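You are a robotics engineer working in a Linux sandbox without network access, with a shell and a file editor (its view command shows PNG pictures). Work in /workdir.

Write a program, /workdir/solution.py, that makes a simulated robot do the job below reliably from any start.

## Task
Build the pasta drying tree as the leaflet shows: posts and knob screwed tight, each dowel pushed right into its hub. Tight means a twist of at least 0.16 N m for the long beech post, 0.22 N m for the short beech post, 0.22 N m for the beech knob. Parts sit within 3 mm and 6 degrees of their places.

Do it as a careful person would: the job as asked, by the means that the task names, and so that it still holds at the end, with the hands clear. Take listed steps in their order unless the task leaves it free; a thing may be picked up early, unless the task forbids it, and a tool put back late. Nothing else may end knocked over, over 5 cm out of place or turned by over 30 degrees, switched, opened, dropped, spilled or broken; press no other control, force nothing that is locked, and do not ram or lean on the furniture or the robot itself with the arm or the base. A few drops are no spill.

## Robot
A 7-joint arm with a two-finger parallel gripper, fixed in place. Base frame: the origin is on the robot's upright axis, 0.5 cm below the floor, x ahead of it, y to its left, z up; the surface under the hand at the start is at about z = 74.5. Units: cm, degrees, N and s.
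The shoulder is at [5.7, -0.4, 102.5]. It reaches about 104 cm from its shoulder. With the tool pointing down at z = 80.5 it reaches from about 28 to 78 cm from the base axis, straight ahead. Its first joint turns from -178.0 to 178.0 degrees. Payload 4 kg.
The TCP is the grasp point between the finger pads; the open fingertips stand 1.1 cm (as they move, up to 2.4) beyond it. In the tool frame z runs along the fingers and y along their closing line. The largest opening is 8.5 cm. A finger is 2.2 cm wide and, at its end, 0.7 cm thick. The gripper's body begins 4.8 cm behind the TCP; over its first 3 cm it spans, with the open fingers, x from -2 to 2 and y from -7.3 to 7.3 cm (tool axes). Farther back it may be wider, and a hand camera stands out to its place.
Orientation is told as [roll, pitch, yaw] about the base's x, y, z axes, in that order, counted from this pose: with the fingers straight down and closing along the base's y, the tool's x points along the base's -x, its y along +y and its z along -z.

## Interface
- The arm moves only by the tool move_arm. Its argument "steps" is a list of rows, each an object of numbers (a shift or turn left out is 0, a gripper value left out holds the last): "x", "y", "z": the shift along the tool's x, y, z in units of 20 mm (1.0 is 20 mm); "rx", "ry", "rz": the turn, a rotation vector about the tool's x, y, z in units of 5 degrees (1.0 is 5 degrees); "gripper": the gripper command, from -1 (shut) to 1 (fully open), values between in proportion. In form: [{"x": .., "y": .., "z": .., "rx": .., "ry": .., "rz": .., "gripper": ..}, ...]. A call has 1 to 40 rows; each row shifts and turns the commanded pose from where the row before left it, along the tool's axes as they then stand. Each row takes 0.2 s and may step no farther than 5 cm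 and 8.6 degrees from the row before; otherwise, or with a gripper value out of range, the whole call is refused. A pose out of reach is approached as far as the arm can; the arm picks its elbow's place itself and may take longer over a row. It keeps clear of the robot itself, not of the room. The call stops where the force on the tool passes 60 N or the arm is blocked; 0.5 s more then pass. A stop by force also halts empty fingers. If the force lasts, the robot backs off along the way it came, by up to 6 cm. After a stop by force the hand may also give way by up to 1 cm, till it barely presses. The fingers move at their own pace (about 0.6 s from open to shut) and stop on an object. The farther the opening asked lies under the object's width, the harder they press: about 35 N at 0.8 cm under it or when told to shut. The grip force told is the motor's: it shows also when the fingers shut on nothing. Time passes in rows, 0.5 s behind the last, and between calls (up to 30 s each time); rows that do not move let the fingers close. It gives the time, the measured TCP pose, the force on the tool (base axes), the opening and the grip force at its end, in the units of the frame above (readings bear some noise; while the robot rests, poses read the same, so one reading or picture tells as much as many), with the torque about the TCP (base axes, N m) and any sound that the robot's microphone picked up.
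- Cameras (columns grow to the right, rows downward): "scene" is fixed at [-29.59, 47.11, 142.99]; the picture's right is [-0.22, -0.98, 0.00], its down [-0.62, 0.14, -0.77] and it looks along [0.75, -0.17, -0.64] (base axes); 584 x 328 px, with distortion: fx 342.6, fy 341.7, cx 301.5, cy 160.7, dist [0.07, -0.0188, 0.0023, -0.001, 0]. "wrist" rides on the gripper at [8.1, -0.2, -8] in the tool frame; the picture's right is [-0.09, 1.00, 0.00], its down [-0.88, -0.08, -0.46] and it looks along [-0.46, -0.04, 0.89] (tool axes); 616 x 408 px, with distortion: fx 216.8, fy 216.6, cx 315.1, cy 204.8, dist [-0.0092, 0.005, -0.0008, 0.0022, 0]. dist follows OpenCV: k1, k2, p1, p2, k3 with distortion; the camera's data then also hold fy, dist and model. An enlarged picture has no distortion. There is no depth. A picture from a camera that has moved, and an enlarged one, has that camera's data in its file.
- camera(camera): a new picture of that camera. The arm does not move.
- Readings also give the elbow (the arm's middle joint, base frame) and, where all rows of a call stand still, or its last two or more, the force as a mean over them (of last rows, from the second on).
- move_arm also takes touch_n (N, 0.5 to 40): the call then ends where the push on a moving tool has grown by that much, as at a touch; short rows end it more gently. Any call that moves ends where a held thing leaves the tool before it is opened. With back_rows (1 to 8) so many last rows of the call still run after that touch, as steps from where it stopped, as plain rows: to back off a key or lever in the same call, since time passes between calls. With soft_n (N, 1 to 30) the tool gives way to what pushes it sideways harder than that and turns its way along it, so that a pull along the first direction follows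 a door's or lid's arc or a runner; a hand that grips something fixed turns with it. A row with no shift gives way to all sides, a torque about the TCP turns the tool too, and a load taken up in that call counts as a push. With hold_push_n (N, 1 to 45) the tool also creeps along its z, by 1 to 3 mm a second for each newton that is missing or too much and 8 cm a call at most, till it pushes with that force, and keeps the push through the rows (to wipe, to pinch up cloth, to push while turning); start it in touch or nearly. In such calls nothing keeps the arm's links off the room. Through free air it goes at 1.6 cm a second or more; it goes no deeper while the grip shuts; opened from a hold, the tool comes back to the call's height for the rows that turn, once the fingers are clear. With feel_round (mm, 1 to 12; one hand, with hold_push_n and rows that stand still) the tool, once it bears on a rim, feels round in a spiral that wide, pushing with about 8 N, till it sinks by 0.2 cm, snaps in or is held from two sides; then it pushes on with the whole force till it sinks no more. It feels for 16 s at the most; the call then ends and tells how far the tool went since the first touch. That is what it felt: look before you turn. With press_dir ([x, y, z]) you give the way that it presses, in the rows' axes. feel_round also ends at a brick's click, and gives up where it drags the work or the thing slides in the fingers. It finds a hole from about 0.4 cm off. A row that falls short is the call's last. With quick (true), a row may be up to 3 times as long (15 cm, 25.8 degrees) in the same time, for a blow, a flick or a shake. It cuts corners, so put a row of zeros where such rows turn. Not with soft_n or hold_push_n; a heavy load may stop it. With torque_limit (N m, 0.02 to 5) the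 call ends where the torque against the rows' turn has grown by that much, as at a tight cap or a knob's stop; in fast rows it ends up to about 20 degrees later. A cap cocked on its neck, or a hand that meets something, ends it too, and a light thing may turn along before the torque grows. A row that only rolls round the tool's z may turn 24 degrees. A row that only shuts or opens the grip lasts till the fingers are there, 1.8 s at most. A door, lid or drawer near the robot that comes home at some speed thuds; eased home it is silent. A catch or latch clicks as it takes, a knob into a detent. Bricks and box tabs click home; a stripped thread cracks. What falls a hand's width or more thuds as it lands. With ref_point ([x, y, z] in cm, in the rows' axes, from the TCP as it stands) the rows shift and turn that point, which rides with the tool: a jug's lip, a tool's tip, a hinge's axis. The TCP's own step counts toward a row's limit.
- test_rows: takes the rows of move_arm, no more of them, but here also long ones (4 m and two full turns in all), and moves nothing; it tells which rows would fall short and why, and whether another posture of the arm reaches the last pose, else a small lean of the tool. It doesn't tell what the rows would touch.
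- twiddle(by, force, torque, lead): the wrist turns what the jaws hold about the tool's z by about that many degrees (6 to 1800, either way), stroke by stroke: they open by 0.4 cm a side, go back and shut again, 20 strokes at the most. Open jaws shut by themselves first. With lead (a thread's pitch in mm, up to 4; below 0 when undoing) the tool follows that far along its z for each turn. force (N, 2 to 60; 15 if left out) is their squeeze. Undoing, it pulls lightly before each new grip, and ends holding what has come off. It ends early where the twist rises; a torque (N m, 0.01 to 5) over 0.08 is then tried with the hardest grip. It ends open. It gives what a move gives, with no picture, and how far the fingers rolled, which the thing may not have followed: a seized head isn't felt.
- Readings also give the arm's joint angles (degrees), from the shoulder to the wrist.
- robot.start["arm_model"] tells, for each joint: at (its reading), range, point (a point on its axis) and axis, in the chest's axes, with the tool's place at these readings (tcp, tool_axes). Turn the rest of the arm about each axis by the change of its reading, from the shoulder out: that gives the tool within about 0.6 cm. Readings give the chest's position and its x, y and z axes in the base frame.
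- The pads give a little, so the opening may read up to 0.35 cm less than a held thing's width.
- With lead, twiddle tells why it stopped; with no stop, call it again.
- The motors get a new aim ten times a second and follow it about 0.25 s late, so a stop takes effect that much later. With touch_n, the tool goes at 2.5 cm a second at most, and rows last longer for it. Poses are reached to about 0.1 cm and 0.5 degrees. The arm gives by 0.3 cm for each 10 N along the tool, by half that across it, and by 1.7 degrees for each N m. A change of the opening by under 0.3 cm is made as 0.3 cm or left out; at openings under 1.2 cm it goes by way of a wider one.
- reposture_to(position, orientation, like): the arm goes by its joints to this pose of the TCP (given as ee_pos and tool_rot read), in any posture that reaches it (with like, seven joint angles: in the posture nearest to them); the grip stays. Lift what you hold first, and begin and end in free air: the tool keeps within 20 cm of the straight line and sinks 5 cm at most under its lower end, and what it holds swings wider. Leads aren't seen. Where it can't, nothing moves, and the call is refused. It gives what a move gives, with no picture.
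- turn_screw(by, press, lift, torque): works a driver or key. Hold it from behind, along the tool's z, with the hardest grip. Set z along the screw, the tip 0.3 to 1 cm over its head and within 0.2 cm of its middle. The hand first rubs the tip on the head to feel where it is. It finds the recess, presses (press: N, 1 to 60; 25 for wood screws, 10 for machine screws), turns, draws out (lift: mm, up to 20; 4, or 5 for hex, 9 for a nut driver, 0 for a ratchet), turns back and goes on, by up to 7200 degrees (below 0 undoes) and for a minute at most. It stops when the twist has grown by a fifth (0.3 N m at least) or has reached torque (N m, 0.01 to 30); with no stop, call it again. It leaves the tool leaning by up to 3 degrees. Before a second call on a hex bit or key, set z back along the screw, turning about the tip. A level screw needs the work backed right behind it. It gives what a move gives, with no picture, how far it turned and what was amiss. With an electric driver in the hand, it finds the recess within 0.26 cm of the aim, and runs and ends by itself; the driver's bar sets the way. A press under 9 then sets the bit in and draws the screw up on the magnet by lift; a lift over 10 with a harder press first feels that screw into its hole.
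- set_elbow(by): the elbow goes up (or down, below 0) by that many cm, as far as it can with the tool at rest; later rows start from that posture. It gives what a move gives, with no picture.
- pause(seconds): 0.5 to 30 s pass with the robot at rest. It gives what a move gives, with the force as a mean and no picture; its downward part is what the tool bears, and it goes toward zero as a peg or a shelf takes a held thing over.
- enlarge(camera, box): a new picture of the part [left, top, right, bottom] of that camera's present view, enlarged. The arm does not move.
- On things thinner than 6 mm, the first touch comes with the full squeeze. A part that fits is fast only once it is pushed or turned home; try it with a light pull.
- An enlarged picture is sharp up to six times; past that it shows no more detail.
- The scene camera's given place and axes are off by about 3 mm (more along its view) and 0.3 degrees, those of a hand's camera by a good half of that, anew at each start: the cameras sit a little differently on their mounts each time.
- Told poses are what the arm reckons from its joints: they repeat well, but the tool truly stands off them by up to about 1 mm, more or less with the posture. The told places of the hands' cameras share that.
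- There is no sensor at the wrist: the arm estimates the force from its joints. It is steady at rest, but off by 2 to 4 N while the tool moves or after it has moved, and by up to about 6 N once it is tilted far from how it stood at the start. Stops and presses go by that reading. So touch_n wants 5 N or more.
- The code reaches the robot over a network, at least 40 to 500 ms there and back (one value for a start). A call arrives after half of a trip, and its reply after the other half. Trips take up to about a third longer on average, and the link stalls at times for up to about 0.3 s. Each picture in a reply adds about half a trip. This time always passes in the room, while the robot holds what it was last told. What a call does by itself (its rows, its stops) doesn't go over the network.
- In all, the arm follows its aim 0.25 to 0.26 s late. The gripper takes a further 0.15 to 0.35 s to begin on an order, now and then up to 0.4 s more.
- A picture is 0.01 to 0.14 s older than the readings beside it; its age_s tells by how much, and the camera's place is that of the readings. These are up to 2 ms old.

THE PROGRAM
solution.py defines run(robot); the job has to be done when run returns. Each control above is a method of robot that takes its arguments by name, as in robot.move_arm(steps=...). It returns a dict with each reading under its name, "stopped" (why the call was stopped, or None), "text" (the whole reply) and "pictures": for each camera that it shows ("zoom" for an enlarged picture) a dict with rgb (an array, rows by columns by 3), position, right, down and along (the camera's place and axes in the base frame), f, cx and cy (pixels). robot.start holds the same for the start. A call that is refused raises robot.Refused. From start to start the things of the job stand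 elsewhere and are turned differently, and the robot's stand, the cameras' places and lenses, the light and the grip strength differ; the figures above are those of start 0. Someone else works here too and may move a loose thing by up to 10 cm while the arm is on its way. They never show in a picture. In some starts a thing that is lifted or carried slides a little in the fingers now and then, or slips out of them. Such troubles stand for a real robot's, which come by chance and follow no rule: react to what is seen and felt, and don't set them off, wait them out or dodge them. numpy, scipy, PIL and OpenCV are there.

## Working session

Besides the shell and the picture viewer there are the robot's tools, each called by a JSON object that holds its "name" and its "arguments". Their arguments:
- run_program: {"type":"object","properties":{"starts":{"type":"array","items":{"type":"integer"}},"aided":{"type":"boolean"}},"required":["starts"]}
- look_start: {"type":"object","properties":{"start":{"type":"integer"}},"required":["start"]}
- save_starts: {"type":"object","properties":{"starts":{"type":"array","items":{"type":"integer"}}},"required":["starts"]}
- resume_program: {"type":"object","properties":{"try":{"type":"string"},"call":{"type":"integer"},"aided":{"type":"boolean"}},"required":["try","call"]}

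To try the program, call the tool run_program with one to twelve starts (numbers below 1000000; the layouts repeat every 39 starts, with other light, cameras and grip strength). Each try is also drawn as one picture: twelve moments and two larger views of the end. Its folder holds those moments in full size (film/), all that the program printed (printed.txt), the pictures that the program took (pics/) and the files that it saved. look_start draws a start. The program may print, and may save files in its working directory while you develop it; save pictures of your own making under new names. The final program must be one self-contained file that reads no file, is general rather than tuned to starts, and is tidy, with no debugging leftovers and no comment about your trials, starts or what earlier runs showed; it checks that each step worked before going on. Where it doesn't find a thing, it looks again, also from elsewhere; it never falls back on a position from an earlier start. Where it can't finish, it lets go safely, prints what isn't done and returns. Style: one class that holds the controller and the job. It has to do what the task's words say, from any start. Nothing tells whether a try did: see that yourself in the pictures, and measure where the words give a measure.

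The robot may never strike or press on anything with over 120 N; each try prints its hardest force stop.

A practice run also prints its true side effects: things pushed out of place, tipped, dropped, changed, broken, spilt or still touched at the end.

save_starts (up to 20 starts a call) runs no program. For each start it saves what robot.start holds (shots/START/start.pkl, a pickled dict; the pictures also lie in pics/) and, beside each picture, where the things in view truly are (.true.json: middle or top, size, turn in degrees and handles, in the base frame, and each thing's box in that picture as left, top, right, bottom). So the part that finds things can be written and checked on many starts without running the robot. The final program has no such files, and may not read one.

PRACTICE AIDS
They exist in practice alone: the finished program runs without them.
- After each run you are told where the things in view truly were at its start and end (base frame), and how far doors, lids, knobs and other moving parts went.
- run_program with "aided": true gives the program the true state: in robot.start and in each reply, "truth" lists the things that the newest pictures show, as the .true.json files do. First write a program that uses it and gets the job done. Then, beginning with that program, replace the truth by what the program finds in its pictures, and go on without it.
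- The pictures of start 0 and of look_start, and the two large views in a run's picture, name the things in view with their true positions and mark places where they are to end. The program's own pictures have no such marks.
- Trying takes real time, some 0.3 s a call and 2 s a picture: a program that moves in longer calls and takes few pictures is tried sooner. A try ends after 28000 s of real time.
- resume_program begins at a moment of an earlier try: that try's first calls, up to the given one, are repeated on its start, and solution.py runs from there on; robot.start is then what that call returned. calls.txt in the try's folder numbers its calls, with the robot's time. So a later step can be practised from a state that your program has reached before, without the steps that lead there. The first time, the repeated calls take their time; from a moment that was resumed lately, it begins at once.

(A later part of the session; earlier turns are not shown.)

```bash
cd /workdir && sed -n 420,900p solution.py
```

```text
        hue, strength = np.degrees(np.arctan2(blue, red)) % 360, np.hypot(red, blue)
        labels = np.select([strength < 0.11, (hue > 75) & (hue < 168), (hue >= 168) & (hue < 255),
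                            red > np.where(blue > -0.1, 0.2 - 1.8 * blue, 0.34 - 0.42 * blue)],
                           [GREY, TABLE, GREEN, RED], WOOD)
        colourless = (strength < 0.13) | (strength * view.rgb.max(2) < 12)
        hand = ndimage.binary_opening(view.hand & colourless, iterations=2)
        view.labels = np.where(hand, HIDDEN, labels).astype(np.uint8)

    def hand_mask(self, view):
        """The pixels that may show the fingers or the palm."""
        half, tip = self.opening / 2, fingertip(self.opening)
        slabs = [[(1.4, half - 0.3, half + 1.1, tip + 0.4), (1.5, half - 0.3, half + 2, tip - 4)],
                 [(2.3, half - 0.3, half + 3.2, tip - 3.4), (2.3, 0.3, 7.3, -7)],
                 [(2.4, -4, 4, -4.8), (3.5, -4, 4, -7.5)]]
        mask = np.zeros(view.rgb.shape[:2], np.uint8)
        for slab in slabs:
            for side in (1, -1):
                corners = np.array([(x, side * y, z) for wide, *ys, z in slab for x in (wide, -wide) for y in ys])
                pixels = self.project(view, apply(self.tool, corners))
                cv2.fillConvexPoly(mask, cv2.convexHull(pixels.astype(np.int32)), 1)
        return mask

    def eye(self, view):
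        return (view.pose @ self.mount_error)[:3, 3]

    def project(self, view, points):
        rays = apply(inv(view.pose @ self.mount_error), points)
        return (rays[..., :2] / np.maximum(rays[..., 2:], 0.5) * view.f + view.centre).astype(np.float32)

    def labels_at(self, view, points):
        return cv2.remap(view.labels, self.project(view, points), None, cv2.INTER_NEAREST, borderValue=HIDDEN)

    def colours_at(self, view, points):
        return cv2.remap(view.rgb, self.project(view, points), None, cv2.INTER_LINEAR, borderMode=cv2.BORDER_REPLICATE)

    # ---------------------------------------------------------------- outline fitting

    def outline(self, part, eye, spacing):
        """Points on a part's visible contour and hole rims, with the directions that lead off its colour."""
        heights, radii = self.profile(part.kind)
        local_eye = apply(inv(part.pose), eye)
        lengths = np.hypot(np.diff(heights), np.diff(radii))
        outward, upward = np.diff(heights) / lengths, -np.diff(radii) / lengths
        facing = outward * radii[1:] - upward * (local_eye[2] - heights[1:])
        limb = np.arccos(np.clip(facing / np.maximum(outward * norm(local_eye[:2]), 1e-6), -1, 1))
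        # The contour runs up each face at its limb angle and round each rim to the next face's angle.
        knots = [np.repeat(heights, 2)[1:-1], np.repeat(radii, 2)[1:-1], *np.repeat([limb, outward, upward], 2, 1)]
        runs = np.zeros(len(knots[0]))
        runs[1::2], runs[2::2] = lengths * (np.sin(limb) > 1e-3), radii[1:-1] * np.abs(np.diff(limb))
        marks = np.cumsum(runs + 1e-9)
        stations = np.arange(spacing / 2, marks[-1], spacing) + [[0], [1e-4]]
        height, radius, angle, out, up = (np.tile(np.interp(stations, marks, knot), 2) for knot in knots)
        angle = angle * np.repeat([1, -1], stations.shape[1]) + np.radians(bearing(local_eye))
        spoke = np.stack([np.cos(angle), np.sin(angle), 0 * angle], -1)
        points, onward = spoke * radius[..., None] + height[..., None] * Z
        normals = unit(np.cross(points - local_eye, onward - points))
        normals *= np.sign((normals * (spoke * out[..., None] + up[..., None] * Z)[0]).sum(1))[:, None]
        probes = (points + 0.06 * normals)[:, None] + unit(points - local_eye)[:, None] * np.arange(-9, 9, 0.3)[:, None]
        free = (norm(probes[..., :2], axis=-1) >= self.girth(part.kind, probes[..., 2])).all(1)
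        points, normals = points[free], normals[free]
        for hole in range(part.holes):
            frame = turn(Z, hole * 360 / part.holes) @ shift(heights[-1] / 2 * Z)
            if unit(apply(inv(frame), local_eye) - radii.max() * X)[0] > 0.35:
                angle = np.linspace(0, 2 * np.pi, 48, endpoint=False)
                across, above = HOLE_RADIUS * self.scale * np.array([np.cos(angle), np.sin(angle)])
                rim = apply(frame, np.column_stack([np.sqrt(radii.max() ** 2 - across ** 2), across, above]))
                inward = unit(np.cross(np.roll(rim, -1, 0) - np.roll(rim, 1, 0), rim - local_eye))
                points, normals = np.vstack([points, rim]), np.vstack([normals, inward])
        points, normals = apply(part.pose, points), normals @ part.pose[:3, :3].T
        seen = self.in_sight(points, eye, part)
        return points[seen], normals[seen]

    def in_sight(self, points, eye, owner):
        """Which points of a part are hidden neither by the tree, by the part in the hand nor by its own stud."""
        others = self.cylinders([part for part in [*self.tree[1:], self.held] if part and part is not owner])
        others = np.vstack([others, self.cylinders([owner])[1:]])
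        probes = points[:, None] + unit(eye - points)[:, None] * np.geomspace(0.4, 25, 30)[:, None]
        return (gaps(probes, others) > 0).all((1, 2))

    def edges(self, part, view, reach):
        """Looks up to reach cm to both sides of the outline for the edge of the part's colour."""
        eye = self.eye(view)
        pixel = norm(self.middle(part) - eye) / view.f
        points, normals = self.outline(part, eye, max(1.2 * pixel, self.size(part.kind)[1] / 30, 0.1))
        if not len(points):
            points, normals = np.array([eye + Z]), np.array([X])
        reach = max(reach, 2 * pixel)
        step = max(pixel / 2, reach / 30, 0.01)
        count = int(reach / step) + 6
        offsets = np.arange(-count, count + 1) * step
        probes = points[:, None] + normals[:, None] * offsets[:, None]
        labels, colours = self.labels_at(view, probes), self.colours_at(view, probes)
        own = labels == SHAPES[part.kind].colour
        # Glare may bleach a dowel's flank. Only for a dowel in the hand or the tree is white safe to take for wood.
        glare = (labels == GREY) & (colours[..., 0] > 235) & ("dowel" in part.kind and part in [*self.tree, self.held])
        inside = np.array([own, own | glare])
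        window = np.r_[np.full(5, 0.2), np.zeros(6)]
        passage = (ndimage.correlate1d(1.0 * inside, window, mode="nearest")
                   * ndimage.correlate1d(1.0 * (~inside & (labels != HIDDEN)), window[::-1], mode="nearest")).max(0)
        passage = ndimage.maximum_filter1d(passage * (passage > 0.6), 5) * (np.abs(offsets) <= reach)
        slope = norm(ndimage.gaussian_filter1d(colours - 0.7 * colours.mean(2, keepdims=True), 1, 1, order=1), axis=2)
        merit = passage * slope / (1 + (offsets / reach) ** 2)
        found = merit.max(1) > 0
        near = np.s_[:, count - 4:count + 5]
        by_hand = cv2.remap(view.hand, self.project(view, probes[near]), None, cv2.INTER_NEAREST).any(1)
        merged = own[near].all(1) | glare[near].all(1)
        return Record(points=points, normals=normals, misses=offsets[merit.argmax(1)], pixel=pixel, found=found,
                      seen=found | (labels[near] != HIDDEN).all(1), merged=merged, unclear=merged | (by_hand & ~found))

    def fit(self, part, views, reach, slack, basis=None, calibrate=False):
        """Moves the part's pose till its outline lies on the edges, and tells how well it then agrees.

        slack holds the expected errors along (cm) and about (degrees) the axes of basis.
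        With calibrate, the parts' common scale and the camera's place on its mount are fitted too.
        """
        basis = shift(self.middle(part)) if basis is None else basis
        slack = np.r_[slack, np.multiply(calibrate, [0.05, 0.15, 0.15, 0.25, 0.17, 0.17, 0.17])]
        total = np.zeros(13)

        def leverage(points, normals, frame):
            moments = np.radians(np.cross(points - frame[:3, 3], normals))
            return np.hstack([normals @ frame[:3, :3], moments @ frame[:3, :3]])

        for width in (reach, *np.geomspace(reach, 0.1, 5)):
            rows = []
            for view in views:
                edge = self.edges(part, view, width)
                points, normals = edge.points[edge.found], edge.normals[edge.found]
                noise = (0.15 * width + 0.4 * edge.pixel) * np.sqrt(max(len(points) / (4 if calibrate else 20), 1))
                rows.append(np.column_stack([
                    leverage(points, normals, basis), (normals * (points - part.pose[:3, 3])).sum(1),
                    -leverage(points, normals, view.pose @ self.mount_error), edge.misses[edge.found],
                    np.tile([noise, max(width / 3, 0.7 * edge.pixel)], (len(points), 1))]))
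            rows = np.vstack(rows)
            slopes, (misses, noise, tolerance) = rows[:, :13] * slack, rows[:, 13:].T
            step = np.zeros(13)
            for _ in range(4):
                weights = 1 / (noise * (1 + ((misses - slopes @ step) / tolerance) ** 2)) ** 2
                trust = 1 / (1 + ((total + step) / 2) ** 2)
                step = np.linalg.solve(slopes.T * weights @ slopes + np.diag(trust),
                                       slopes.T * weights @ misses - trust * total)
            total += step
            step = step * slack
            part.pose = basis @ shift(step[:3]) @ turn(step[3:6]) @ inv(basis) @ part.pose
            self.scale *= 1 + step[6]
            self.mount_error = self.mount_error @ shift(step[7:10]) @ turn(step[10:])
        return self.agreement(part, views)

    def agreement(self, part, views):
        """From 0 to 1, how much of the outline in sight lies on edges; the part's two ends count extra."""
        rows = []
        for view in views:
            edge = self.edges(part, view, 0.15)
            closeness = (edge.found & ~edge.unclear) * np.exp(-(edge.misses / (0.06 + 1.2 * edge.pixel)) ** 2)
            rows.append(np.array([closeness, edge.unclear, edge.normals @ part.pose[:3, 2]])[:, edge.seen])
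        sure, unclear, lengthwise = np.hstack(rows)
        if len(sure) < 15:
            return 0.0
        hits = sure + unclear / 2
        at_ends = hits if part is self.held or part in self.tree else sure
        ends = [at_ends[end].mean() for end in (lengthwise > 0.6, lengthwise < -0.6) if end.sum() > 2]
        return 0.75 * hits.mean() + 0.25 * min(ends + [hits.mean()])

    # ---------------------------------------------------------------- finding things

    def chart(self, views):
        """A top-down map of the work area: for each colour, its share of the views of each cell."""
        centre = apply(shift(self.shoulder) @ turn(Z, self.ahead), 50 * X)
        corner = np.r_[centre[:2] - MAP_CELL * MAP_CELLS / 2, self.table + RACK_HEIGHT * self.scale]
        cells = corner + MAP_CELL * np.dstack([*np.indices((MAP_CELLS,) * 2), np.zeros((MAP_CELLS,) * 2)])
        shares = np.zeros((6, MAP_CELLS, MAP_CELLS), np.float32)
        for view in views:
            steepness = unit(self.eye(view) - cells)[..., 2] ** 6
            shares += (self.labels_at(view, cells) == np.arange(6)[:, None, None]) * steepness
        shares[HIDDEN] = 1e-5
        return Record(cells=cells, shares=shares / shares.sum(0))

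    def sightings(self, kind, chart, upright):
        """Poses at which the map shows a patch of the part's colour and shape, the likeliest first."""
        heights, radii = self.profile(kind)
        backdrop = chart.shares[TABLE].copy()
        if self.tree and kind != "base":
            backdrop += chart.shares[GREY] * (gaps(chart.cells, self.cylinders(self.tree[:1]))[..., 0] < 1)
        own = chart.shares[SHAPES[kind].colour]
        half = int((max(heights[-1] / 2, radii.max()) + 3) / MAP_CELL)
        u, v = np.mgrid[-half:half + 1, -half:half + 1] * MAP_CELL
        headings = [0] if upright else np.arange(0, 180, 180 / int(2 * heights[-1] + 4))
        fills, surrounds = [], []
        for angle in np.radians(headings):
            along, across = u * np.cos(angle) + v * np.sin(angle), v * np.cos(angle) - u * np.sin(angle)
            girth = self.girth(kind, along + heights[-1] / 2)
            body = np.hypot(u, v) < radii.max() if upright else np.abs(across) < girth
            distance = ndimage.distance_transform_edt(~body) * MAP_CELL - radii.max() / 8
            ring = (distance > 0.25) & (distance < 1.2)
            fills.append(cv2.filter2D(own, -1, body / body.sum()))
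            surrounds.append(cv2.filter2D(backdrop, -1, ring / ring.sum()))
        scores = np.multiply(fills, surrounds)
        best, way = scores.max(0), scores.argmax(0)
        peaks = np.argwhere((best > 0.25) & (best == ndimage.maximum_filter(best, 9)))
        peaks = sorted(map(tuple, peaks), key=lambda peak: -best[peak])[:30 if "dowel" in kind else 4]
        if upright:
            return [shift([*chart.cells[peak][:2], self.table]) for peak in peaks]
        flips = [0] if not SHAPES[kind].thread else range(0, 360, 180 if self.slender(kind) else 30)
        poses = []
        for peak in peaks:
            floors = [RACK_HEIGHT * self.scale - radii.max()] * ("dowel" in kind)
            if not floors or surrounds[way[peak]][peak] > 0.7:
                floors.append(0)
            poses += [self.lying(kind, chart.cells[peak], headings[way[peak]] + flip, self.table + floor)
                      for flip in flips for floor in floors]
        return poses

    def finish(self, dowel, views):
        """How light a dowel is beside the table, and how evenly so along its length."""
        line = apply(dowel.pose, np.outer(np.linspace(0.1, 0.9, 40) * self.size(dowel.kind)[0], Z))[None]
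        ring = self.middle(dowel) + apply(turn(Z, np.arange(0, 360, 6)), 9 * X)[None]
        looks = []
        for view in views:
            wood = self.colours_at(view, line).sum(2)[self.labels_at(view, line) != HIDDEN]
            table = self.colours_at(view, ring).sum(2)[self.labels_at(view, ring) == TABLE]
            if len(wood) > 20 and len(table) > 3:
                looks.append((np.median(wood) / np.median(table), np.percentile(wood, 15) / np.percentile(wood, 85)))
        lightness, evenness = np.transpose(looks or [(self.dowel_lightness, 1)])
        return np.median(lightness), evenness.max()

    def stud_contrast(self, post, view):
        """How much the line where a post's stud should be stands out from what lies to both sides of it."""
        line = self.top(post) + np.outer(np.linspace(0.3, 0.9, 10) * self.size(post.kind)[2], post.pose[:3, 2])
        aside = unit(np.cross(post.pose[:3, 2], line - self.eye(view)))
        stud, *sides = self.colours_at(view, np.array([line, line + aside, line - aside]))
        return np.median((norm(stud - sides, axis=2) / (norm(sides, axis=2) + 30)).min(0))

    def likeness(self, part, views):
        """From 0 to 1, whether a post has its stud where it should, and a dowel is not a rack's dark, notched rail."""
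        if SHAPES[part.kind].stud:
            return np.interp(np.mean([self.stud_contrast(part, view) for view in views]), [0.03, 0.1], [0.75, 1])
        if "dowel" in part.kind:
            lightness, evenness = self.finish(part, views)
            edges = [self.edges(part, view, 0.15) for view in views]
            fullest = max(edge.seen.mean() for edge in edges)
            touches_wood = all(edge.merged.mean() > 0.03 for edge in edges if edge.seen.mean() > 0.8 * fullest)
            raised = self.middle(part)[2] > self.table + 1.1
            return (np.interp(lightness / self.dowel_lightness, [0.4, 0.9], [0.5, 1])
                    * np.interp(evenness, [0.65, 0.92], [0.5, 1]) * (1 if raised == touches_wood else 0.85))
        return 1.0

    def guesses(self, kind, pose, views):
        """Fits of a part near a pose, each with its merit: resting there, or propped up by something."""
        resting, propped = new_part(kind, pose), new_part(kind, pose)
        views = sorted(views, key=lambda view: norm(self.eye(view) - self.middle(resting)))[:3]
        merit = self.fit(resting, views, 0.9, [0.5, 0.5, 0.05, 0, 0, 5]) * self.likeness(resting, views)
        yield merit, resting
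        if 0.25 < merit < 0.75:
            tilt = 0 if pose[2, 2] > 0.99 else 5
            merit = self.fit(propped, views, 1.2, [0.5, 0.5, 1, tilt, tilt, 5]) * self.likeness(propped, views)
            yield merit - 0.07, propped

    def find_parts(self, chart, views):
        """Finds all the parts that are neither in the tree nor in the hand."""
        known = self.tree + [self.held] * bool(self.held)
        candidates = []
        for kind in list(SHAPES)[1:]:
            if self.missing(kind, known):
                poses = [part.pose for part in self.loose if part.kind == kind]
                for upright in (False,) if "dowel" in kind else (False, True):
                    poses += self.sightings(kind, chart, upright)
                for pose in poses:
                    candidates += [(merit - 0.1 * excess(1.5, self.inland(part)), part)
                                   for merit, part in self.guesses(kind, pose, views)]
        found = []
        for merit, part in sorted(candidates, key=lambda candidate: 0.2 * self.mistrust(candidate[1]) - candidate[0]):
            core = apply(part.pose, self.balls(part.kind)[:, :3])
            overlap = (gaps(core, self.cylinders(known + found)) < 0.3).any(1).mean()
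            plausible = core[:, 2].min() > self.table and norm(self.middle(part) - self.shoulder) < 95
            if merit > 0.55 and overlap < 0.3 and plausible and self.missing(part.kind, known + found):
                found.append(part)
        return found

    def inland(self, part):
        """How far a part is from the table's border."""
        return self.ground.inland[norm(self.ground.cells - self.middle(part), axis=1).argmin()]

    def mistrust(self, part):
        """How often the hand has reached in vain for such a part in this very pose."""
        cosines = np.array([other.pose[:3, 2] @ part.pose[:3, 2] for other in self.letdowns
                            if other.kind == part.kind and norm(self.middle(other) - self.middle(part)) < 1.5])
        return np.sum((cosines if SHAPES[part.kind].thread else np.abs(cosines)) > 0.95)

    @staticmethod
    def missing(kind, parts):
        wanted = {dowel: SHAPES[hub].holes for dowel, hub in BRANCHES}.get(kind, 1)
        return wanted - sum(part.kind == kind for part in parts)

    def find_base(self, chart, views, calibrate=False):
        before = self.scale, self.mount_error
        for pose in self.sightings("base", chart, True):
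            base = new_part("base", pose)
            if self.fit(base, views, 2.0, [1, 1, 0.7 * calibrate, 0, 0, 0], calibrate=calibrate) > 0.65:
                if abs(self.scale - 1) < 0.2:
                    return base
            self.scale, self.mount_error = before
        return None

    def map_room(self, chart):
        """Notes where the table top is and how widely the parts are spread on it; its far borders count as walls."""
        blue = ndimage.binary_opening(chart.shares[TABLE] > 0.5, iterations=3)
        near_blue = ndimage.distance_transform_edt(~blue) * MAP_CELL < 11
        inland = ndimage.distance_transform_edt(near_blue) * MAP_CELL - 11
        self.ground = Record(cells=chart.cells[::5, ::5].reshape(-1, 3), inland=inland[::5, ::5].ravel())
        wood = bearing(chart.cells[(chart.shares[WOOD] > 0.5) & (inland > 3)] - self.shoulder) - self.ahead
        self.sector = self.ahead + np.clip(np.percentile([0, *wood], [6, 94]), [-55, 26], [-26, 55])
        walls = []
        for heading in self.ahead + np.arange(-70, 70, 2.5):
            ray = apply(shift(self.shoulder) @ turn(Z, heading), np.outer(np.arange(30, 100, 0.5), X))
            index = ((ray - chart.cells[0, 0])[:, :2] / MAP_CELL).T
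            depth = ndimage.map_coordinates(inland, index, order=0)
            seen = ndimage.map_coordinates(chart.shares[HIDDEN], index, order=0, cval=1) < 0.5
            beyond = seen & (depth < -1) & (np.maximum.accumulate(depth) > 8)
            if beyond.any():
                walls.append([*ray[beyond.argmax(), :2], 0, *Z, 200, 0])
        self.walls = np.reshape(walls, (-1, 8))

    def lookout(self, heading, distance=54):
        lean = np.degrees(np.arcsin(-self.mount[0, 2])) - 7
        return (shift([*self.shoulder[:2], self.table + 41]) @ turn(Z, heading) @ shift(distance * X)
                @ turn(Y, -lean) @ turn(X, 180))

    def above(self, point, height, spin=0):
        """The tool pointing down over a point, turned by spin from the arm's own direction."""
        return shift(point + height * Z) @ turn(Z, bearing(point - self.shoulder) + spin) @ turn(X, 180)

    def survey(self, offset, distance):
        """Looks over the table from high above and takes stock of the parts."""
        headings = np.linspace(*self.sector, 5) + offset
        views = []
        for heading in headings[::-1] if bearing(self.aim[:3, 3] - self.shoulder) > self.ahead else headings:
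            self.travel(self.lookout(heading, distance))
            views.append(self.picture())
        chart = self.chart(views)
        self.map_room(chart)
        base = self.find_base(chart, views)
        if base and norm(self.top(base) - self.top(self.tree[0])) > 0.7:
            self.shift_tree(self.top(base) - self.top(self.tree[0]))
            # A tree that has been moved may have been turned as well, so its holes have to be found anew.
            for part in self.tree:
                part.holes = 0
        self.loose = self.find_parts(chart, views)
        dowels = [new_part(part.kind, part.pose) for part in self.loose if "dowel" in part.kind]
        self.racks += dowels
        if len(dowels) > 8:
            self.dowel_lightness = np.median([self.finish(dowel, views)[0] for dowel in dowels])

    def shift_tree(self, vector):
        for part in self.tree:
            part.pose = shift(vector * [1, 1, 0]) @ part.pose

    def portrait(self, part):
        length, radius, _ = self.size(part.kind)
        return self.picture(self.middle(part), np.hypot(length / 2, radius) + 1.5)

    def look_at(self, part, doubt):
        """Measures anew a part whose place is known to within about doubt cm."""
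        before, views = part.pose, [self.portrait(part)]
        tilt = 0 if part.pose[2, 2] > 0.99 else 2 * doubt
        fits = []
        for nudge in 3 * doubt * np.array([0 * Z, -Z, X, -X, Y, -Y] if tilt and part not in self.tree else [0 * Z]):
            part.pose = shift(nudge) @ before
            merit = self.fit(part, views, 0.5 + 1.5 * doubt, [doubt, doubt, doubt / 4, tilt, tilt, 4 * tilt])
            fits.append((merit - 0.05 * nudge.any(), part.pose))
            if merit > 0.85:
                break
        (merit, measured), part.pose = max(fits, key=lambda fit: fit[0]), before
        if merit < 0.5:
            raise RuntimeError(f"the {part.kind} is not where it was")
        if part in self.tree and not tilt:
            self.shift_tree((measured - before)[:3, 3])
        part.pose = measured
        return views

    def genuine(self, part, views):
        """Whether close views bear out what the survey took a loose part for."""
        if "dowel" in part.kind:
            return np.prod(self.finish(part, views)) > 0.5 * self.dowel_lightness
        return self.agreement(part, views) > 0.6

    def look_at_held(self):
        """Measures how the held part sits in the fingers; a dowel is judged by its ends unless it has slid far."""
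        part = self.held
        for whole in (False, True, False) if "dowel" in part.kind else (True,):
            ends = (part.pose[:3, 3], 1.3), (self.top(part), 3)
            views = [self.portrait(part)] if whole else [self.picture(*end) for end in ends]
            if not whole and (views[1].labels == WOOD).mean() > 0.25:
                del views[1]
            fits = []
            for doubt in (1, 5):
                slack = [0.1 * doubt, 0.03, 0.1 * doubt, 0.3, doubt, 0.3]
                fits.append((self.fit(part, views, 0.9 + 0.1 * doubt, slack, self.tool) - 0.02 * doubt, part.pose))
            merit, part.pose = max(fits, key=lambda fit: fit[0])
            if merit > 0.7 and not whole:
                break
        if merit < 0.5:
            raise RuntimeError(f"the {part.kind} sits badly in the fingers")
        self.in_hand = inv(self.tool) @ part.pose

    # ---------------------------------------------------------------- taking and putting down

    def grasp(self, kind, height, slant):
        """The tool's pose in a part's frame, the width that the fingers meet there, and their opening before."""
        width = 2 * self.girth(kind, height * self.scale)
        pose = shift(height * self.scale * Z) @ turn(Y, -90 - slant) @ shift(-GRIP_POINT * (slant < 90) * Z)
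        return Record(pose=pose, width=width, opening=min(width + (1.3 if "dowel" in kind else 2.2), WIDE_OPEN))

    def grasps(self, kind):
        return [self.grasp(kind, *grip) for grip in SHAPES[kind].grips]

    def off_table(self, tools, grasp):
        """The tool poses, drawn back as far as the fingertips need to clear the table or a rack's cross-bar."""
        corners = [(x, y * (grasp.opening / 2 + 0.7), fingertip(grasp.width)) for x in (-1.1, 1.1) for y in (-1, 1)]
        floor = self.table + np.clip(apply(tools, GRIP_POINT * Z)[..., 2] - self.table - grasp.width, 0.15, 0.75)
        lack = excess(floor, apply(tools, np.array(corners))[..., 2].min(-1))
        return tools @ shift(np.multiply.outer(lack / np.minimum(tools[..., 2, 2], -0.3), Z))

    def best_hold(self, poses, grasp, ignore=None):
        """The easiest of all the ways to hold a part that has one of the poses."""
        spins = np.arange(0, 360, 5)
        tools = np.concatenate([pose @ turn(Z, bearing(pose[2]) + spins) @ grasp.pose for pose in poses])
        raised = self.off_table(tools, grasp)
        shallow = norm((raised - tools)[:, :3, 3], axis=1)
        costs = 2 * tools[:, 2, 1] ** 2 + 0.2 * shallow + 10 * excess(shallow, 1) + self.strain(raised)
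        for index in np.argsort(costs)[:60]:
            costs[index] += self.crowding(raised[index], grasp.opening, ignore) - 1000
        best = costs.argmin()
        return Record(cost=costs[best] + 1000, tool=raised[best], pose=poses[best // len(spins)])

    def plan_move(self, part, grasps, goals):
        """The grasp that suits both the part as it lies and a goal, with its tool pose; None if there is none."""
        poses, plans = [part.pose], []
        if not SHAPES[part.kind].thread and part not in self.tree:
            poses.append(part.pose @ shift(self.size(part.kind)[0] * Z) @ turn(X, 180))
        for rank, grasp in enumerate(grasps):
            here, there = self.best_hold(poses, grasp, part), self.best_hold(goals, grasp, part)
            if max(here.cost, there.cost) < 1.5:
                cost = here.cost + there.cost + rank * (0.5 if part.pose[2, 2] > 0.99 else 0.06)
                plans.append(Record(cost=cost, grasp=grasp, tool=here.tool, pose=here.pose))
        return min(plans, key=lambda plan: plan.cost, default=None)

    def carrying(self, goals):
        """The easiest way to hold the part in the hand at one of the goals."""
        return self.best_hold(goals, Record(pose=inv(self.in_hand), width=self.opening, opening=self.opening + 1))

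    def aligned(self, tool, goal):
        """The pose next to tool in which the held part has the foot and the axis of goal."""
        held = tool @ self.in_hand
        swing = turn(np.degrees(np.cross(held[:3, 2], goal[:3, 2])))
        return shift(goal[:3, 3]) @ swing @ shift(-held[:3, 3]) @ tool

    def reach_round(self, part, grasp, tool):
        """Brings the open fingers round a part, making sure on the way that it has stayed in its place."""
        local = inv(part.pose) @ tool
        self.travel(tool @ shift(-8 * Z))
        self.grip(WIDE_OPEN)
        views = self.look_at(part, 0.4)
        if part in self.loose and not self.genuine(part, views):
            raise RuntimeError(f"the {part.kind} looks wrong from close by")
        self.grip(grasp.opening)
        tool = self.off_table(part.pose @ local, grasp)
        self.trim(tool @ shift(-6 * Z))
        if not self.glide(tool, 0.5, touch_n=10) and norm((self.tool - tool)[:3, 3]) > 0.4:
            raise RuntimeError(f"the fingers met something on their way to the {part.kind}")

    def seize(self, part, plan):
        if not plan:
            raise RuntimeError(f"the {part.kind} is out of the hand's reach")
        part.pose = plan.pose
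        self.reach_round(part, plan.grasp, plan.tool)
        self.look_at(part, 0.1)
        self.grip(0)
        if abs(self.opening + 0.1 - plan.grasp.width) > 0.45:
            self.grip(plan.grasp.opening)
            raise RuntimeError(f"the fingers missed the {part.kind}")
        local = inv(self.tool) @ part.pose
```

```bash
cd /workdir && sed -n 900,1400p solution.py
```

```text
        local = inv(self.tool) @ part.pose
        self.in_hand = shift(local[:3, 3] * [1, 0, 1]) @ turn(Y, bearing(local[[2, 0], 2]))
        self.held, self.swing = part, [TWIST, -TWIST]

    def take(self, part, plan):
        self.letdowns.append(new_part(part.kind, part.pose))
        self.seize(part, plan)
        self.letdowns.pop()
        self.loose.remove(part)
        self.glide(self.within_reach(shift(4.5 * Z) @ self.aim), 1.0)

    def release(self):
        """Lets go and draws the hand back."""
        self.held = None
        self.grip(self.opening + 2)
        self.back_off(7)

    def resting_places(self, part, lane=()):
        """Poses in which a part can be left on a free and handy patch of the table, off the base's lane."""
        length, radius, stud = self.size(part.kind)
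        extent = length / 2 + stud if self.slender(part.kind) else radius
        cells, span = self.ground.cells, norm((self.ground.cells - self.shoulder)[:, :2], axis=1)
        others = [other for other in [*self.tree, *self.loose, *self.racks, *lane] if other is not part]
        room = np.min([gaps(cells + height * Z, self.cylinders(others)).min(1) for height in (0, 14, 24)], 0)
        costs = (excess(extent + 4, room) + 2 * excess(extent + 3, self.ground.inland) + excess(np.abs(span - 49), 9)
                 + 0.02 * norm(cells - self.middle(part), axis=1))
        spot = cells[costs.argmin()]
        lying = [self.lying(part.kind, spot, heading, self.table) for heading in range(0, 360, 30)]
        standing = [shift([*spot[:2], self.table])]
        return standing if part.pose[2, 2] > 0.9 else lying if self.slender(part.kind) else standing + lying

    def put_down(self, goals):
        hold = self.carrying(goals)
        self.travel(shift(4 * Z) @ hold.tool)
        self.glide(shift(-0.1 * Z) @ hold.tool, 0.4, touch_n=7)
        self.held.pose = hold.pose
        self.loose.append(self.held)
        self.release()

    def set_aside(self, part, lane=()):
        """Moves a part to a free and handy patch of the table; a stubby one is stood upright if it can be."""
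        grips = SHAPES[part.kind].grips
        slants = (0, -12, 12, -24, 24) if self.slender(part.kind) else (68, 45, 24, 0, -24)
        grasps = [self.grasp(part.kind, *grip) for grip in grips[:1] + [(grips[-1][0], slant) for slant in slants]]
        grasps += [Record(**{**vars(grasp), "pose": grasp.pose @ turn(Z, 180)}) for grasp in grasps]
        goals = self.resting_places(part, lane)
        if not self.slender(part.kind) and self.plan_move(part, grasps, goals[:1]):
            del goals[1:]
        self.take(part, self.plan_move(part, grasps, goals))
        self.put_down(goals)

    def fetch(self, kind, goal):
        """Takes a part of this kind so that it can be brought to goal; it is laid anew first if need be."""
        for last_chance in (False, False, True):
            parts = [part for part in self.loose if part.kind == kind]
            parts.sort(key=lambda part: (self.mistrust(part), norm(self.middle(part) - self.top(self.tree[0]))))
            for part in parts:
                plan = self.plan_move(part, self.grasps(kind), [goal])
                if plan:
                    return self.take(part, plan)
            if last_chance or not parts:
                raise RuntimeError(f"no {kind} is in sight and in reach")
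            self.set_aside(parts[0])

    # ---------------------------------------------------------------- getting ready

    def unfold_arm(self):
        """Raises the hand over the table, with the elbow up and the wrist unwound."""
        goal = shift(4 * Z) @ self.lookout(self.ahead)
        for stop in (self.within_reach(shift((goal - self.aim)[2, 3] * Z) @ self.aim), goal):
            self.follow(self.route(stop))
        self.command("set_elbow", by=20)
        clear = not self.tree or self.tool[2, 3] > goal[2, 3] - 5
        if clear and np.abs(self.angles - self.joints(goal)).max() > 60:
            orientation = Rotation.from_matrix((goal @ turn(Y, 180))[:3, :3]).as_euler("xyz", degrees=True)
            with suppress(self.robot.Refused):
                self.command("reposture_to", position=goal[:3, 3].tolist(), orientation=orientation.tolist(),
                             like=self.joints(goal).tolist())

    def search_base(self):
        """Looks round for the base, trying the likely tints of the light."""
        views = []
        for offset in (0, 20, -20, 40, -40):
            self.travel(self.lookout(self.ahead + offset))
            views.append(self.picture())
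            for cast in CASTS:
                self.neutral = cast
                for view in views:
                    self.sort_colours(view)
                base = self.find_base(self.chart(views), views, calibrate=True)
                if base:
                    self.ahead = bearing(self.top(base) - self.shoulder)
                    self.map_room(self.chart(views))
                    return base
        raise RuntimeError("the base is not in sight")

    def get_bearings(self):
        """Learns the light's tint, the parts' scale, the table's height and the camera's true place from the base."""
        self.grip(WIDE_OPEN)
        self.unfold_arm()
        base = self.search_base()
        self.travel(self.above(self.top(base), 19))
        self.neutral = np.median(self.picture(self.top(base), 3).tint, (0, 1))
        views = []
        for height, spin in ((19, -90), (19, 90), (8, 90), (8, -90), (8, 0)):
            self.travel(self.above(self.top(base), height, spin))
            views.append(self.portrait(base))
            if self.fit(base, views, 1.5, [1, 1, 1, 0, 0, 0], calibrate=True) < 0.7:
                raise RuntimeError("the base is not where it was")
        self.grip(3)
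        self.glide(self.above(self.top(base), 4))
        if self.glide(self.above(self.top(base), 0.8), 0.15, touch_n=7):
            raise RuntimeError("the fingers did not feel the base")
        self.command("move_arm", steps=[{"z": 0}] * 6, hold_push_n=8)
        level = self.tool[2, 3] - fingertip(self.opening)
        self.back_off(6)
        self.grip(WIDE_OPEN)
        for _ in range(2):
            self.table = base.pose[2, 3] = level - self.size("base")[0]
            self.mount_error = np.eye(4)
            self.fit(base, views, 1.0, [1, 1, 0, 0, 0, 0], calibrate=True)
        self.tree = [base]
        for outlook in OUTLOOKS:
            self.survey(*outlook)
            if not any(self.missing(kind, self.tree + self.loose) for kind in SHAPES):
                break

    def choose_site(self):
        """Where the hand can get all round the tree, the base's lane to there, and the parts in that lane."""
        start, radius = self.middle(self.tree[0]), self.size("base")[1]
        sites = np.vstack([start, self.ground.cells[self.ground.inland > radius + 2]])
        sites[:, 2] = start[2]
        lanes = start + np.linspace(0, 1, 12)[:, None, None] * (sites - start)
        distance, span = norm(sites - start, axis=1), norm((sites - self.shoulder)[:, :2], axis=1)
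        costs = excess(np.abs(span - 44.5), 3.5) + 0.03 * distance + (distance > 0)
        costs += excess(22, gaps(sites, self.walls).min(1, initial=99))
        blocking = []
        for part in self.loose:
            room = gaps(lanes, self.cylinders([part])).min(2) - radius
            blocking.append(room.min(0) < np.minimum(3.5 if "dowel" in part.kind else 2.2, room[0] - 0.1))
            costs += blocking[-1] * (100 if "dowel" in part.kind else 1.5)
            if "dowel" in part.kind:
                costs += 0.3 * excess(25, norm(sites - self.middle(part), axis=1))
        best = costs.argmin()
        lane = [new_part("base", shift([*spot[:2], self.table])) for spot in lanes[:, best]]
        return lane, [part for part, blocks in zip(self.loose, blocking) if blocks[best]]

    def place_base(self):
        """Slides the base by its stud to where the hand can get all round the tree."""
        if self.held:
            self.put_down(self.resting_places(self.held))
        base = self.tree[0]
        lane, in_the_way = self.choose_site()
        site = self.top(lane[-1])
        if norm(site - self.top(base)) < 1:
            return
        for part in in_the_way:
            self.set_aside(part, lane)
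        height = fingertip(0.8) + 0.3
        spin = (bearing(site - self.top(base)) - bearing(self.top(base) - self.shoulder)) % 180 - 90
        self.reach_round(base, Record(width=0.8, opening=3), self.above(self.top(base), height, spin))
        self.grip(0)
        if self.opening > 0.3:
            self.glide(shift(site - self.top(base)) @ self.aim, 0.5, touch_n=35)
        self.release()
        self.shift_tree(self.tool[:3, 3] - self.top(base))
        self.grip(WIDE_OPEN)
        self.look_at(base, 0.6)
        if norm(site - self.top(base)) > 2:
            raise RuntimeError("the base did not come along")

    # ---------------------------------------------------------------- the trunk

    def stack(self, kind):
        """Sets the next part of the trunk on its stud and, if it has a thread, screws it tight."""
        seat = shift(self.top(self.tree[-1]))
        if not self.missing(kind, self.loose):
            self.fetch(kind, seat)
        if self.held:
            self.set_on_stud()
        elif not self.mounted(kind):
            # A part that is nowhere on the table may have slipped onto its stud.
            self.tree.append(new_part(kind, seat))
        part = self.tree[-1]
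        self.travel(self.above(self.top(part), 8))
        self.grip(WIDE_OPEN)
        try:
            self.look_at(part, 0.3)
        except RuntimeError:
            self.tree.pop()
            raise
        if SHAPES[kind].thread:
            self.screw_tight(part)

    def set_on_stud(self):
        part, below = self.held, self.tree[-1]
        stud = max(self.top(other)[2] + self.size(other.kind)[2] for other in self.tree) - self.top(below)[2]
        thread = SHAPES[part.kind].thread * self.scale
        hang = excess(apply(self.in_hand, self.balls(part.kind)[:, :3])[:, 2].max(), 0)
        self.travel(self.above(self.top(below), stud + hang + 5) @ shift([-5, 7, 0]))
        self.look_at(below, 0.3)
        seat = shift(self.top(below))
        self.travel(shift((stud + 2) * Z) @ self.carrying([seat]).tool)
        self.look_at_held()
        self.trim(self.aligned(self.tool, shift((stud + 0.6) * Z) @ seat))
        self.trim(self.aligned(self.tool, shift((stud + 0.4) * Z) @ seat))
        self.glide(self.aligned(self.aim, shift((thread - 0.4) * Z) @ seat), 0.15, touch_n=7)
        caught = seat[2, 3] + (thread + 0.2 if thread else 0.6)
        down = (-self.tool[2, :3]).tolist()
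        if thread:
            self.follow([self.aim] * 6, hold_push_n=8, press_dir=down)
        if part.pose[2, 3] > caught:
            self.command("move_arm", steps=[{"z": 0}] * 3, hold_push_n=8, feel_round=3, press_dir=down)
        if part.pose[2, 3] > caught:
            self.glide(shift((stud + 2) * Z) @ self.aim, 0.5)
            raise RuntimeError(f"the {part.kind} did not go onto its stud")
        if thread and self.in_hand[2, 2] < -0.9:
            # Held from above, it can be started on its thread, so that it cannot topple when it is let go.
            self.aim = self.tool
            self.follow(part.pose @ turn(Z, np.arange(-7, -150, -7)) @ inv(self.in_hand), hold_push_n=8)
        part.pose = shift(thread * Z) @ seat
        self.tree.append(part)
        self.release()

    def reach_over(self, part):
        grasp = self.grasps(part.kind)[0]
        self.reach_round(part, grasp, self.above(part.pose[:3, 3], grasp.pose[2, 3]))

    def screw_tight(self, part):
        """Turns a part from above till the wrist has met the tightening twist twice running."""
        self.reach_over(part)
        stops = 0
        # A light base may turn on the table before the full twist is reached.
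        for torque in 4 * [TIGHT] + 4 * [TIGHT_ENOUGH]:
            reply = self.command("twiddle", by=900, force=20, torque=torque, lead=THREAD_LEAD)
            stops = stops + 1 if "torque asked for" in str(reply["stopped"]) else 0
            if stops == 2 or self.opening < 1:
                break
        self.release()
        if stops < 2:
            raise RuntimeError(f"the {part.kind} does not come tight")
        seat = self.top(self.tree[-2])
        part.pose = shift(seat)
        self.grip(WIDE_OPEN)
        self.look_at(part, 0.4)
        if part.pose[2, 3] > seat[2] + 0.3:
            raise RuntimeError(f"the {part.kind} has not come down onto its seat")

    # ---------------------------------------------------------------- the branches

    def face(self, hub, heading, distance=11):
        """Looks at a hub through the open fingers from the side that heading points to."""
        self.travel(shift(self.middle(hub)) @ turn(Z, heading) @ shift([distance, 0, 5.5]) @ turn(Y, 6) @ turn(X, 180))
        self.grip(WIDE_OPEN)
        return self.portrait(hub)

    def find_holes(self, hub):
        """Measures a hub from three sides and finds which way its holes point."""
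        count, (length, radius, _) = SHAPES[hub.kind].holes, self.size(hub.kind)
        hub.holes = 0
        views = [self.face(hub, bearing(hub.pose[:3, 3] - self.shoulder) + side) for side in (-90, 0, 90)]
        self.fit(hub, views, 1.0, [0.3, 0.3, 0.2, 0, 0, 0])
        angles = np.radians(np.arange(360))
        spokes = np.column_stack([np.cos(angles), np.sin(angles), 0 * angles]) @ hub.pose[:3, :3].T
        belt = self.middle(hub) + radius * spokes
        phase = 0
        for view in views:
            bare = ~np.isin(self.labels_at(view, belt[None])[0], (SHAPES[hub.kind].colour, HIDDEN))
            facing = (unit(self.eye(view) - belt) * spokes).sum(1) > 0.35
            phase += np.exp(1j * count * angles[bare & facing]).sum()
        hub.pose, hub.holes = hub.pose @ turn(Z, np.angle(phase, deg=True) / count), count
        if abs(phase) < 20 or self.fit(hub, views, 0.4, [0.1, 0.1, 0.1, 0, 0, 3]) < 0.6:
            hub.holes = 0
            raise RuntimeError(f"the holes of the {hub.kind} are not to be seen")
        for hole, dowel in hub.dowels.items():
            dowel.pose = self.socket(hub, hole, excess(self.shortfall(hub, hole), 0))

    def turn_tree(self, hub):
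        """Turns the tree by its knob, the tightening way, if a hole points at the arm, where the wrist runs out."""
        knob, pitch = self.mounted("knob"), 360 / hub.holes
        angle = (bearing(hub.pose[:3, 0]) - bearing(self.shoulder - hub.pose[:3, 3]) - pitch / 2) % pitch
        if abs(angle - pitch / 2) > 18:
            return
        self.reach_over(knob)
        self.grip(0)
        rise, axis = shift(0.3 * Z), shift(knob.pose[:3, 3])
        swing = axis @ turn(Z, -angle) @ inv(axis)
        # The slight rise takes most of the weight off the table.
        for move in (rise, swing, inv(rise)):
            self.glide(move @ self.aim, 0.1)
        self.release()
        for part in self.tree:
            part.pose = swing @ part.pose
        self.find_holes(hub)

    def check_branch(self, hub, hole):
        """Measures the dowel in a hole: by how much it stands short of home, and whether it hangs loose."""
        dowel = hub.dowels[hole]
        expected = excess(self.shortfall(hub, hole), 0)
        # From this distance the dowel's end shows against the base, not against the floor.
        view = self.face(hub, bearing(dowel.pose[:3, 2]), max(11, 0.85 * self.size(dowel.kind)[0]))
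        if self.fit(hub, [view], 0.8, [0.2, 0.2, 0.02, 0, 0, 0.5]) < 0.45:
            raise RuntimeError(f"the {hub.kind} is not where it was")
        dowel.pose = self.socket(hub, hole, expected)
        views = [self.picture(self.top(dowel), 2.5)]
        self.travel(min((self.aim @ shift(aside * Y) for aside in (-7, 7)), key=self.strain))
        views.append(self.picture(self.top(dowel), 2.5))
        if self.fit(dowel, views, 1.2, [0, 0, 1, 1, 2, 0], dowel.pose) < 0.45:
            self.tree.remove(hub.dowels.pop(hole))
            raise RuntimeError(f"the {dowel.kind} has not stayed in its hole")
        return self.shortfall(hub, hole), np.degrees(dowel.pose[2, 2]) < -1.2

    def shortfall(self, hub, hole):
        return apply(inv(self.socket(hub, hole)), hub.dowels[hole].pose[:3, 3])[2]

    def hole_picture(self, hub, hole):
        return self.picture(self.socket(hub, hole, HOLE_DEPTH * self.scale)[:3, 3], 1.8)

    def look_at_hole(self, hub, hole):
        if self.fit(hub, [self.hole_picture(hub, hole)], 0.6, [0.1, 0.1, 0.02, 0, 0, 0.3]) < 0.45:
            raise RuntimeError(f"the {hub.kind} is not where it was")

    def enter_hole(self, hub, hole):
        """Brings the held dowel into line with a hole and its tip just inside."""
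        depth = HOLE_DEPTH * self.scale
        stand_off = self.socket(hub, hole, depth + 2.4)
        # Beside the hole the tip shows against the hub's plain colour.
        beside = self.in_hand[:3, :3] @ [1.2, 1.55 * self.scale, 0]
        self.travel(self.carrying([stand_off]).tool @ shift(beside))
        self.look_at_held()
        self.trim(self.aligned(self.tool, stand_off))
        self.look_at_hole(hub, hole)
        for gap in (0.8, 0.5):
            self.trim(self.aligned(self.tool, self.socket(hub, hole, depth + gap)))
        hub.dowels[hole] = self.held
        self.tree.append(self.held)
        self.glide(self.aligned(self.aim, self.socket(hub, hole, depth - 0.35)), 0.2)

    def lean(self, hub, hole, expected):
        """How far a hole has gone back because the dowel's push tilts the tree on the base's far edge."""
        upright, socket = hub.pose, self.socket(hub, hole)
        arm = socket[:3, 3] - self.tree[0].pose[:3, 3] + self.size("base")[1] * socket[:3, 2]
        hinge, view = shift(-arm) @ socket, self.hole_picture(hub, hole)
        hub.pose = hinge @ turn(Y, np.degrees(expected / arm[2])) @ inv(hinge) @ upright
        self.fit(hub, [view], 0.6, [0, 0.1, 0, 0, 0.7, 0], hinge)
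        moved, hub.pose = self.socket(hub, hole), upright
        return -apply(inv(socket), moved[:3, 3])[2]

    def twist(self, feed):
        """Feeds the held dowel along its axis while twisting it to and fro; a straight push would tip the tree.

        Where the arm cannot swing all the way to one side, the swing is cut down on that side.
        """
        start, share = self.aim @ self.in_hand, np.linspace(0, 1, 17)[1:]
        for _ in range(4):
            angles = np.interp(share, [0, 0.25, 0.75, 1], [0, *self.swing, 0])
            if self.follow(start @ shift(np.outer(-feed * share, Z)) @ turn(Z, angles) @ inv(self.in_hand)):
                return
            reached = turning(inv(start) @ self.held.pose)[2]
            self.swing[int(reached < 0)] = 0.7 * reached
            self.glide(start @ inv(self.in_hand), 0.3)
        raise RuntimeError(f"the arm cannot twist the {self.held.kind}")

    def draw_out(self, hub, hole):
        """Twists the held dowel out of a hole and lifts it clear; tells whether it did, or the tree came along."""
        rest, socket = hub.pose, self.socket(hub, hole)
        for _ in np.arange(self.shortfall(hub, hole), HOLE_DEPTH * self.scale + 1, 0.28):
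            self.twist(-0.28)
            self.fit(hub, [self.hole_picture(hub, hole)], 0.6, [0, 0.1, 0.3, 0, 0, 0], socket)
            drag = (hub.pose - rest)[:3, 3]
            if norm(drag) > 0.45:
                hub.pose = rest
                self.glide(shift(-drag) @ self.aim, 0.1)
                return False
        self.tree.remove(hub.dowels.pop(hole))
        self.glide(shift(1.5 * self.held.pose[:3, 2]) @ self.aim)
        self.glide(shift(6 * Z) @ self.aim)
        return True

    def twist_home(self, hub, hole):
        """Works the held dowel in till it goes no deeper and the tree begins to give way, then lets go."""
        dowel, mouth = self.held, HOLE_DEPTH * self.scale - 0.4
        short, lean = self.shortfall(hub, hole), 0
        # Held by the very fingertips, a dowel would roll out where the hole gets tight; it is gripped anew there.
        enough = 0.8 if norm(inv(self.in_hand)[:2, 3]) > 1.6 else -0.35
        for cycle in range(14):
            self.twist(np.clip(short + 0.3, 0.3, 0.45) - max(lean, 0))
            lean = self.lean(hub, hole, lean)
            before, short = short, self.shortfall(hub, hole) + lean
            home = short < 0.3 and before - short < 0.06 and lean > 0.13
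            if home or short < enough or (cycle > 2 and short > mouth):
                break
        if short > mouth and self.draw_out(hub, hole):
            raise RuntimeError(f"the {dowel.kind} did not enter its hole")
        self.glide(shift(excess(lean, 0.05) * dowel.pose[:3, 2] + 0.06 * Z) @ self.aim, 0.1)
        self.release()

    def secure_branch(self, hub, hole):
        """Checks a dowel; one that stands short is pushed on, and one that hangs loose is set in afresh."""
        dowel, firm = hub.dowels[hole], False
        gap, sags = self.check_branch(hub, hole)
        for tolerance in (0.15, 0.25, 0.25, 0.25):
            loose = sags and not firm
            if gap <= tolerance and not loose:
                return
            self.seize(dowel, self.plan_move(dowel, self.grasps(dowel.kind), [dowel.pose]))
            self.look_at_hole(hub, hole)
            if loose and gap < 0.3:
                firm = not self.draw_out(hub, hole)
                if not firm:
                    self.enter_hole(hub, hole)
            self.twist_home(hub, hole)
            gap, sags = self.check_branch(hub, hole)
        if gap > 0.25:
            raise RuntimeError(f"the {dowel.kind} is not right in")

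    def add_branch(self, kind, hub_kind, rank):
        """Fills one hole of a hub; the holes nearest to and farthest from the arm get the handiest dowels."""
        hub = self.mounted(hub_kind)
        if not hub.holes:
            self.find_holes(hub)
            if not self.held:
                self.turn_tree(hub)
        if len(hub.dowels) <= rank:
            hole = max(set(range(hub.holes)) - set(hub.dowels),
                       key=lambda free: abs(self.socket(hub, free)[:3, 2] @ (hub.pose[:3, 3] - self.shoulder)))
            if not self.held:
                self.fetch(kind, self.socket(hub, hole, 1.0))
            self.enter_hole(hub, hole)
            self.twist_home(hub, hole)
        self.secure_branch(hub, list(hub.dowels)[-1])

    # ---------------------------------------------------------------- the job

    def recover(self, attempt):
        """Gets the hand clear after a mishap and takes stock anew."""
        if self.held in self.tree:
            self.held = None
        if not self.held:
            self.grip(max(self.opening, 2.4))
        self.back_off(5)
        if self.wound_up():
            self.unfold_arm()
        if self.held and attempt % 2 == 0:
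            self.put_down(self.resting_places(self.held))
        if not self.held:
            self.grip(WIDE_OPEN)
        if self.tree:
            self.survey(*OUTLOOKS[(attempt - 1) % 3])

    def persist(self, step, *arguments):
        """Tries a step till it works, a few times at most; tells whether it did."""
        for attempt in range(ATTEMPTS):
            try:
                if attempt:
                    self.recover(attempt)
                if self.wound_up():
                    self.unfold_arm()
                step(*arguments)
                return True
            except (RuntimeError, self.robot.Refused) as trouble:
                print(f"Trouble: {trouble}.")
        return False

    def withdraw(self):
        if self.held in self.tree:
            self.release()
        if self.held:
            self.put_down(self.resting_places(self.held))
        self.travel(self.lookout(self.ahead))

    def build(self):
        steps = [("find the parts", self.get_bearings), ("place the base", self.place_base)]
        steps += [(f"mount the {kind}", self.stack, kind) for kind in TRUNK]
        steps += [(f"push in {kind} {rank + 1}", self.add_branch, kind, hub, rank)
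                  for kind, hub in BRANCHES for rank in range(SHAPES[hub].holes)]
        while steps and self.persist(*steps[0][1:]):
            del steps[0]
        self.persist(self.withdraw)
        print(f"Not done: {', '.join(name for name, *_ in steps)}." if steps else "The tree is built.")


def run(robot):
    TreeBuilder(robot).build()
```

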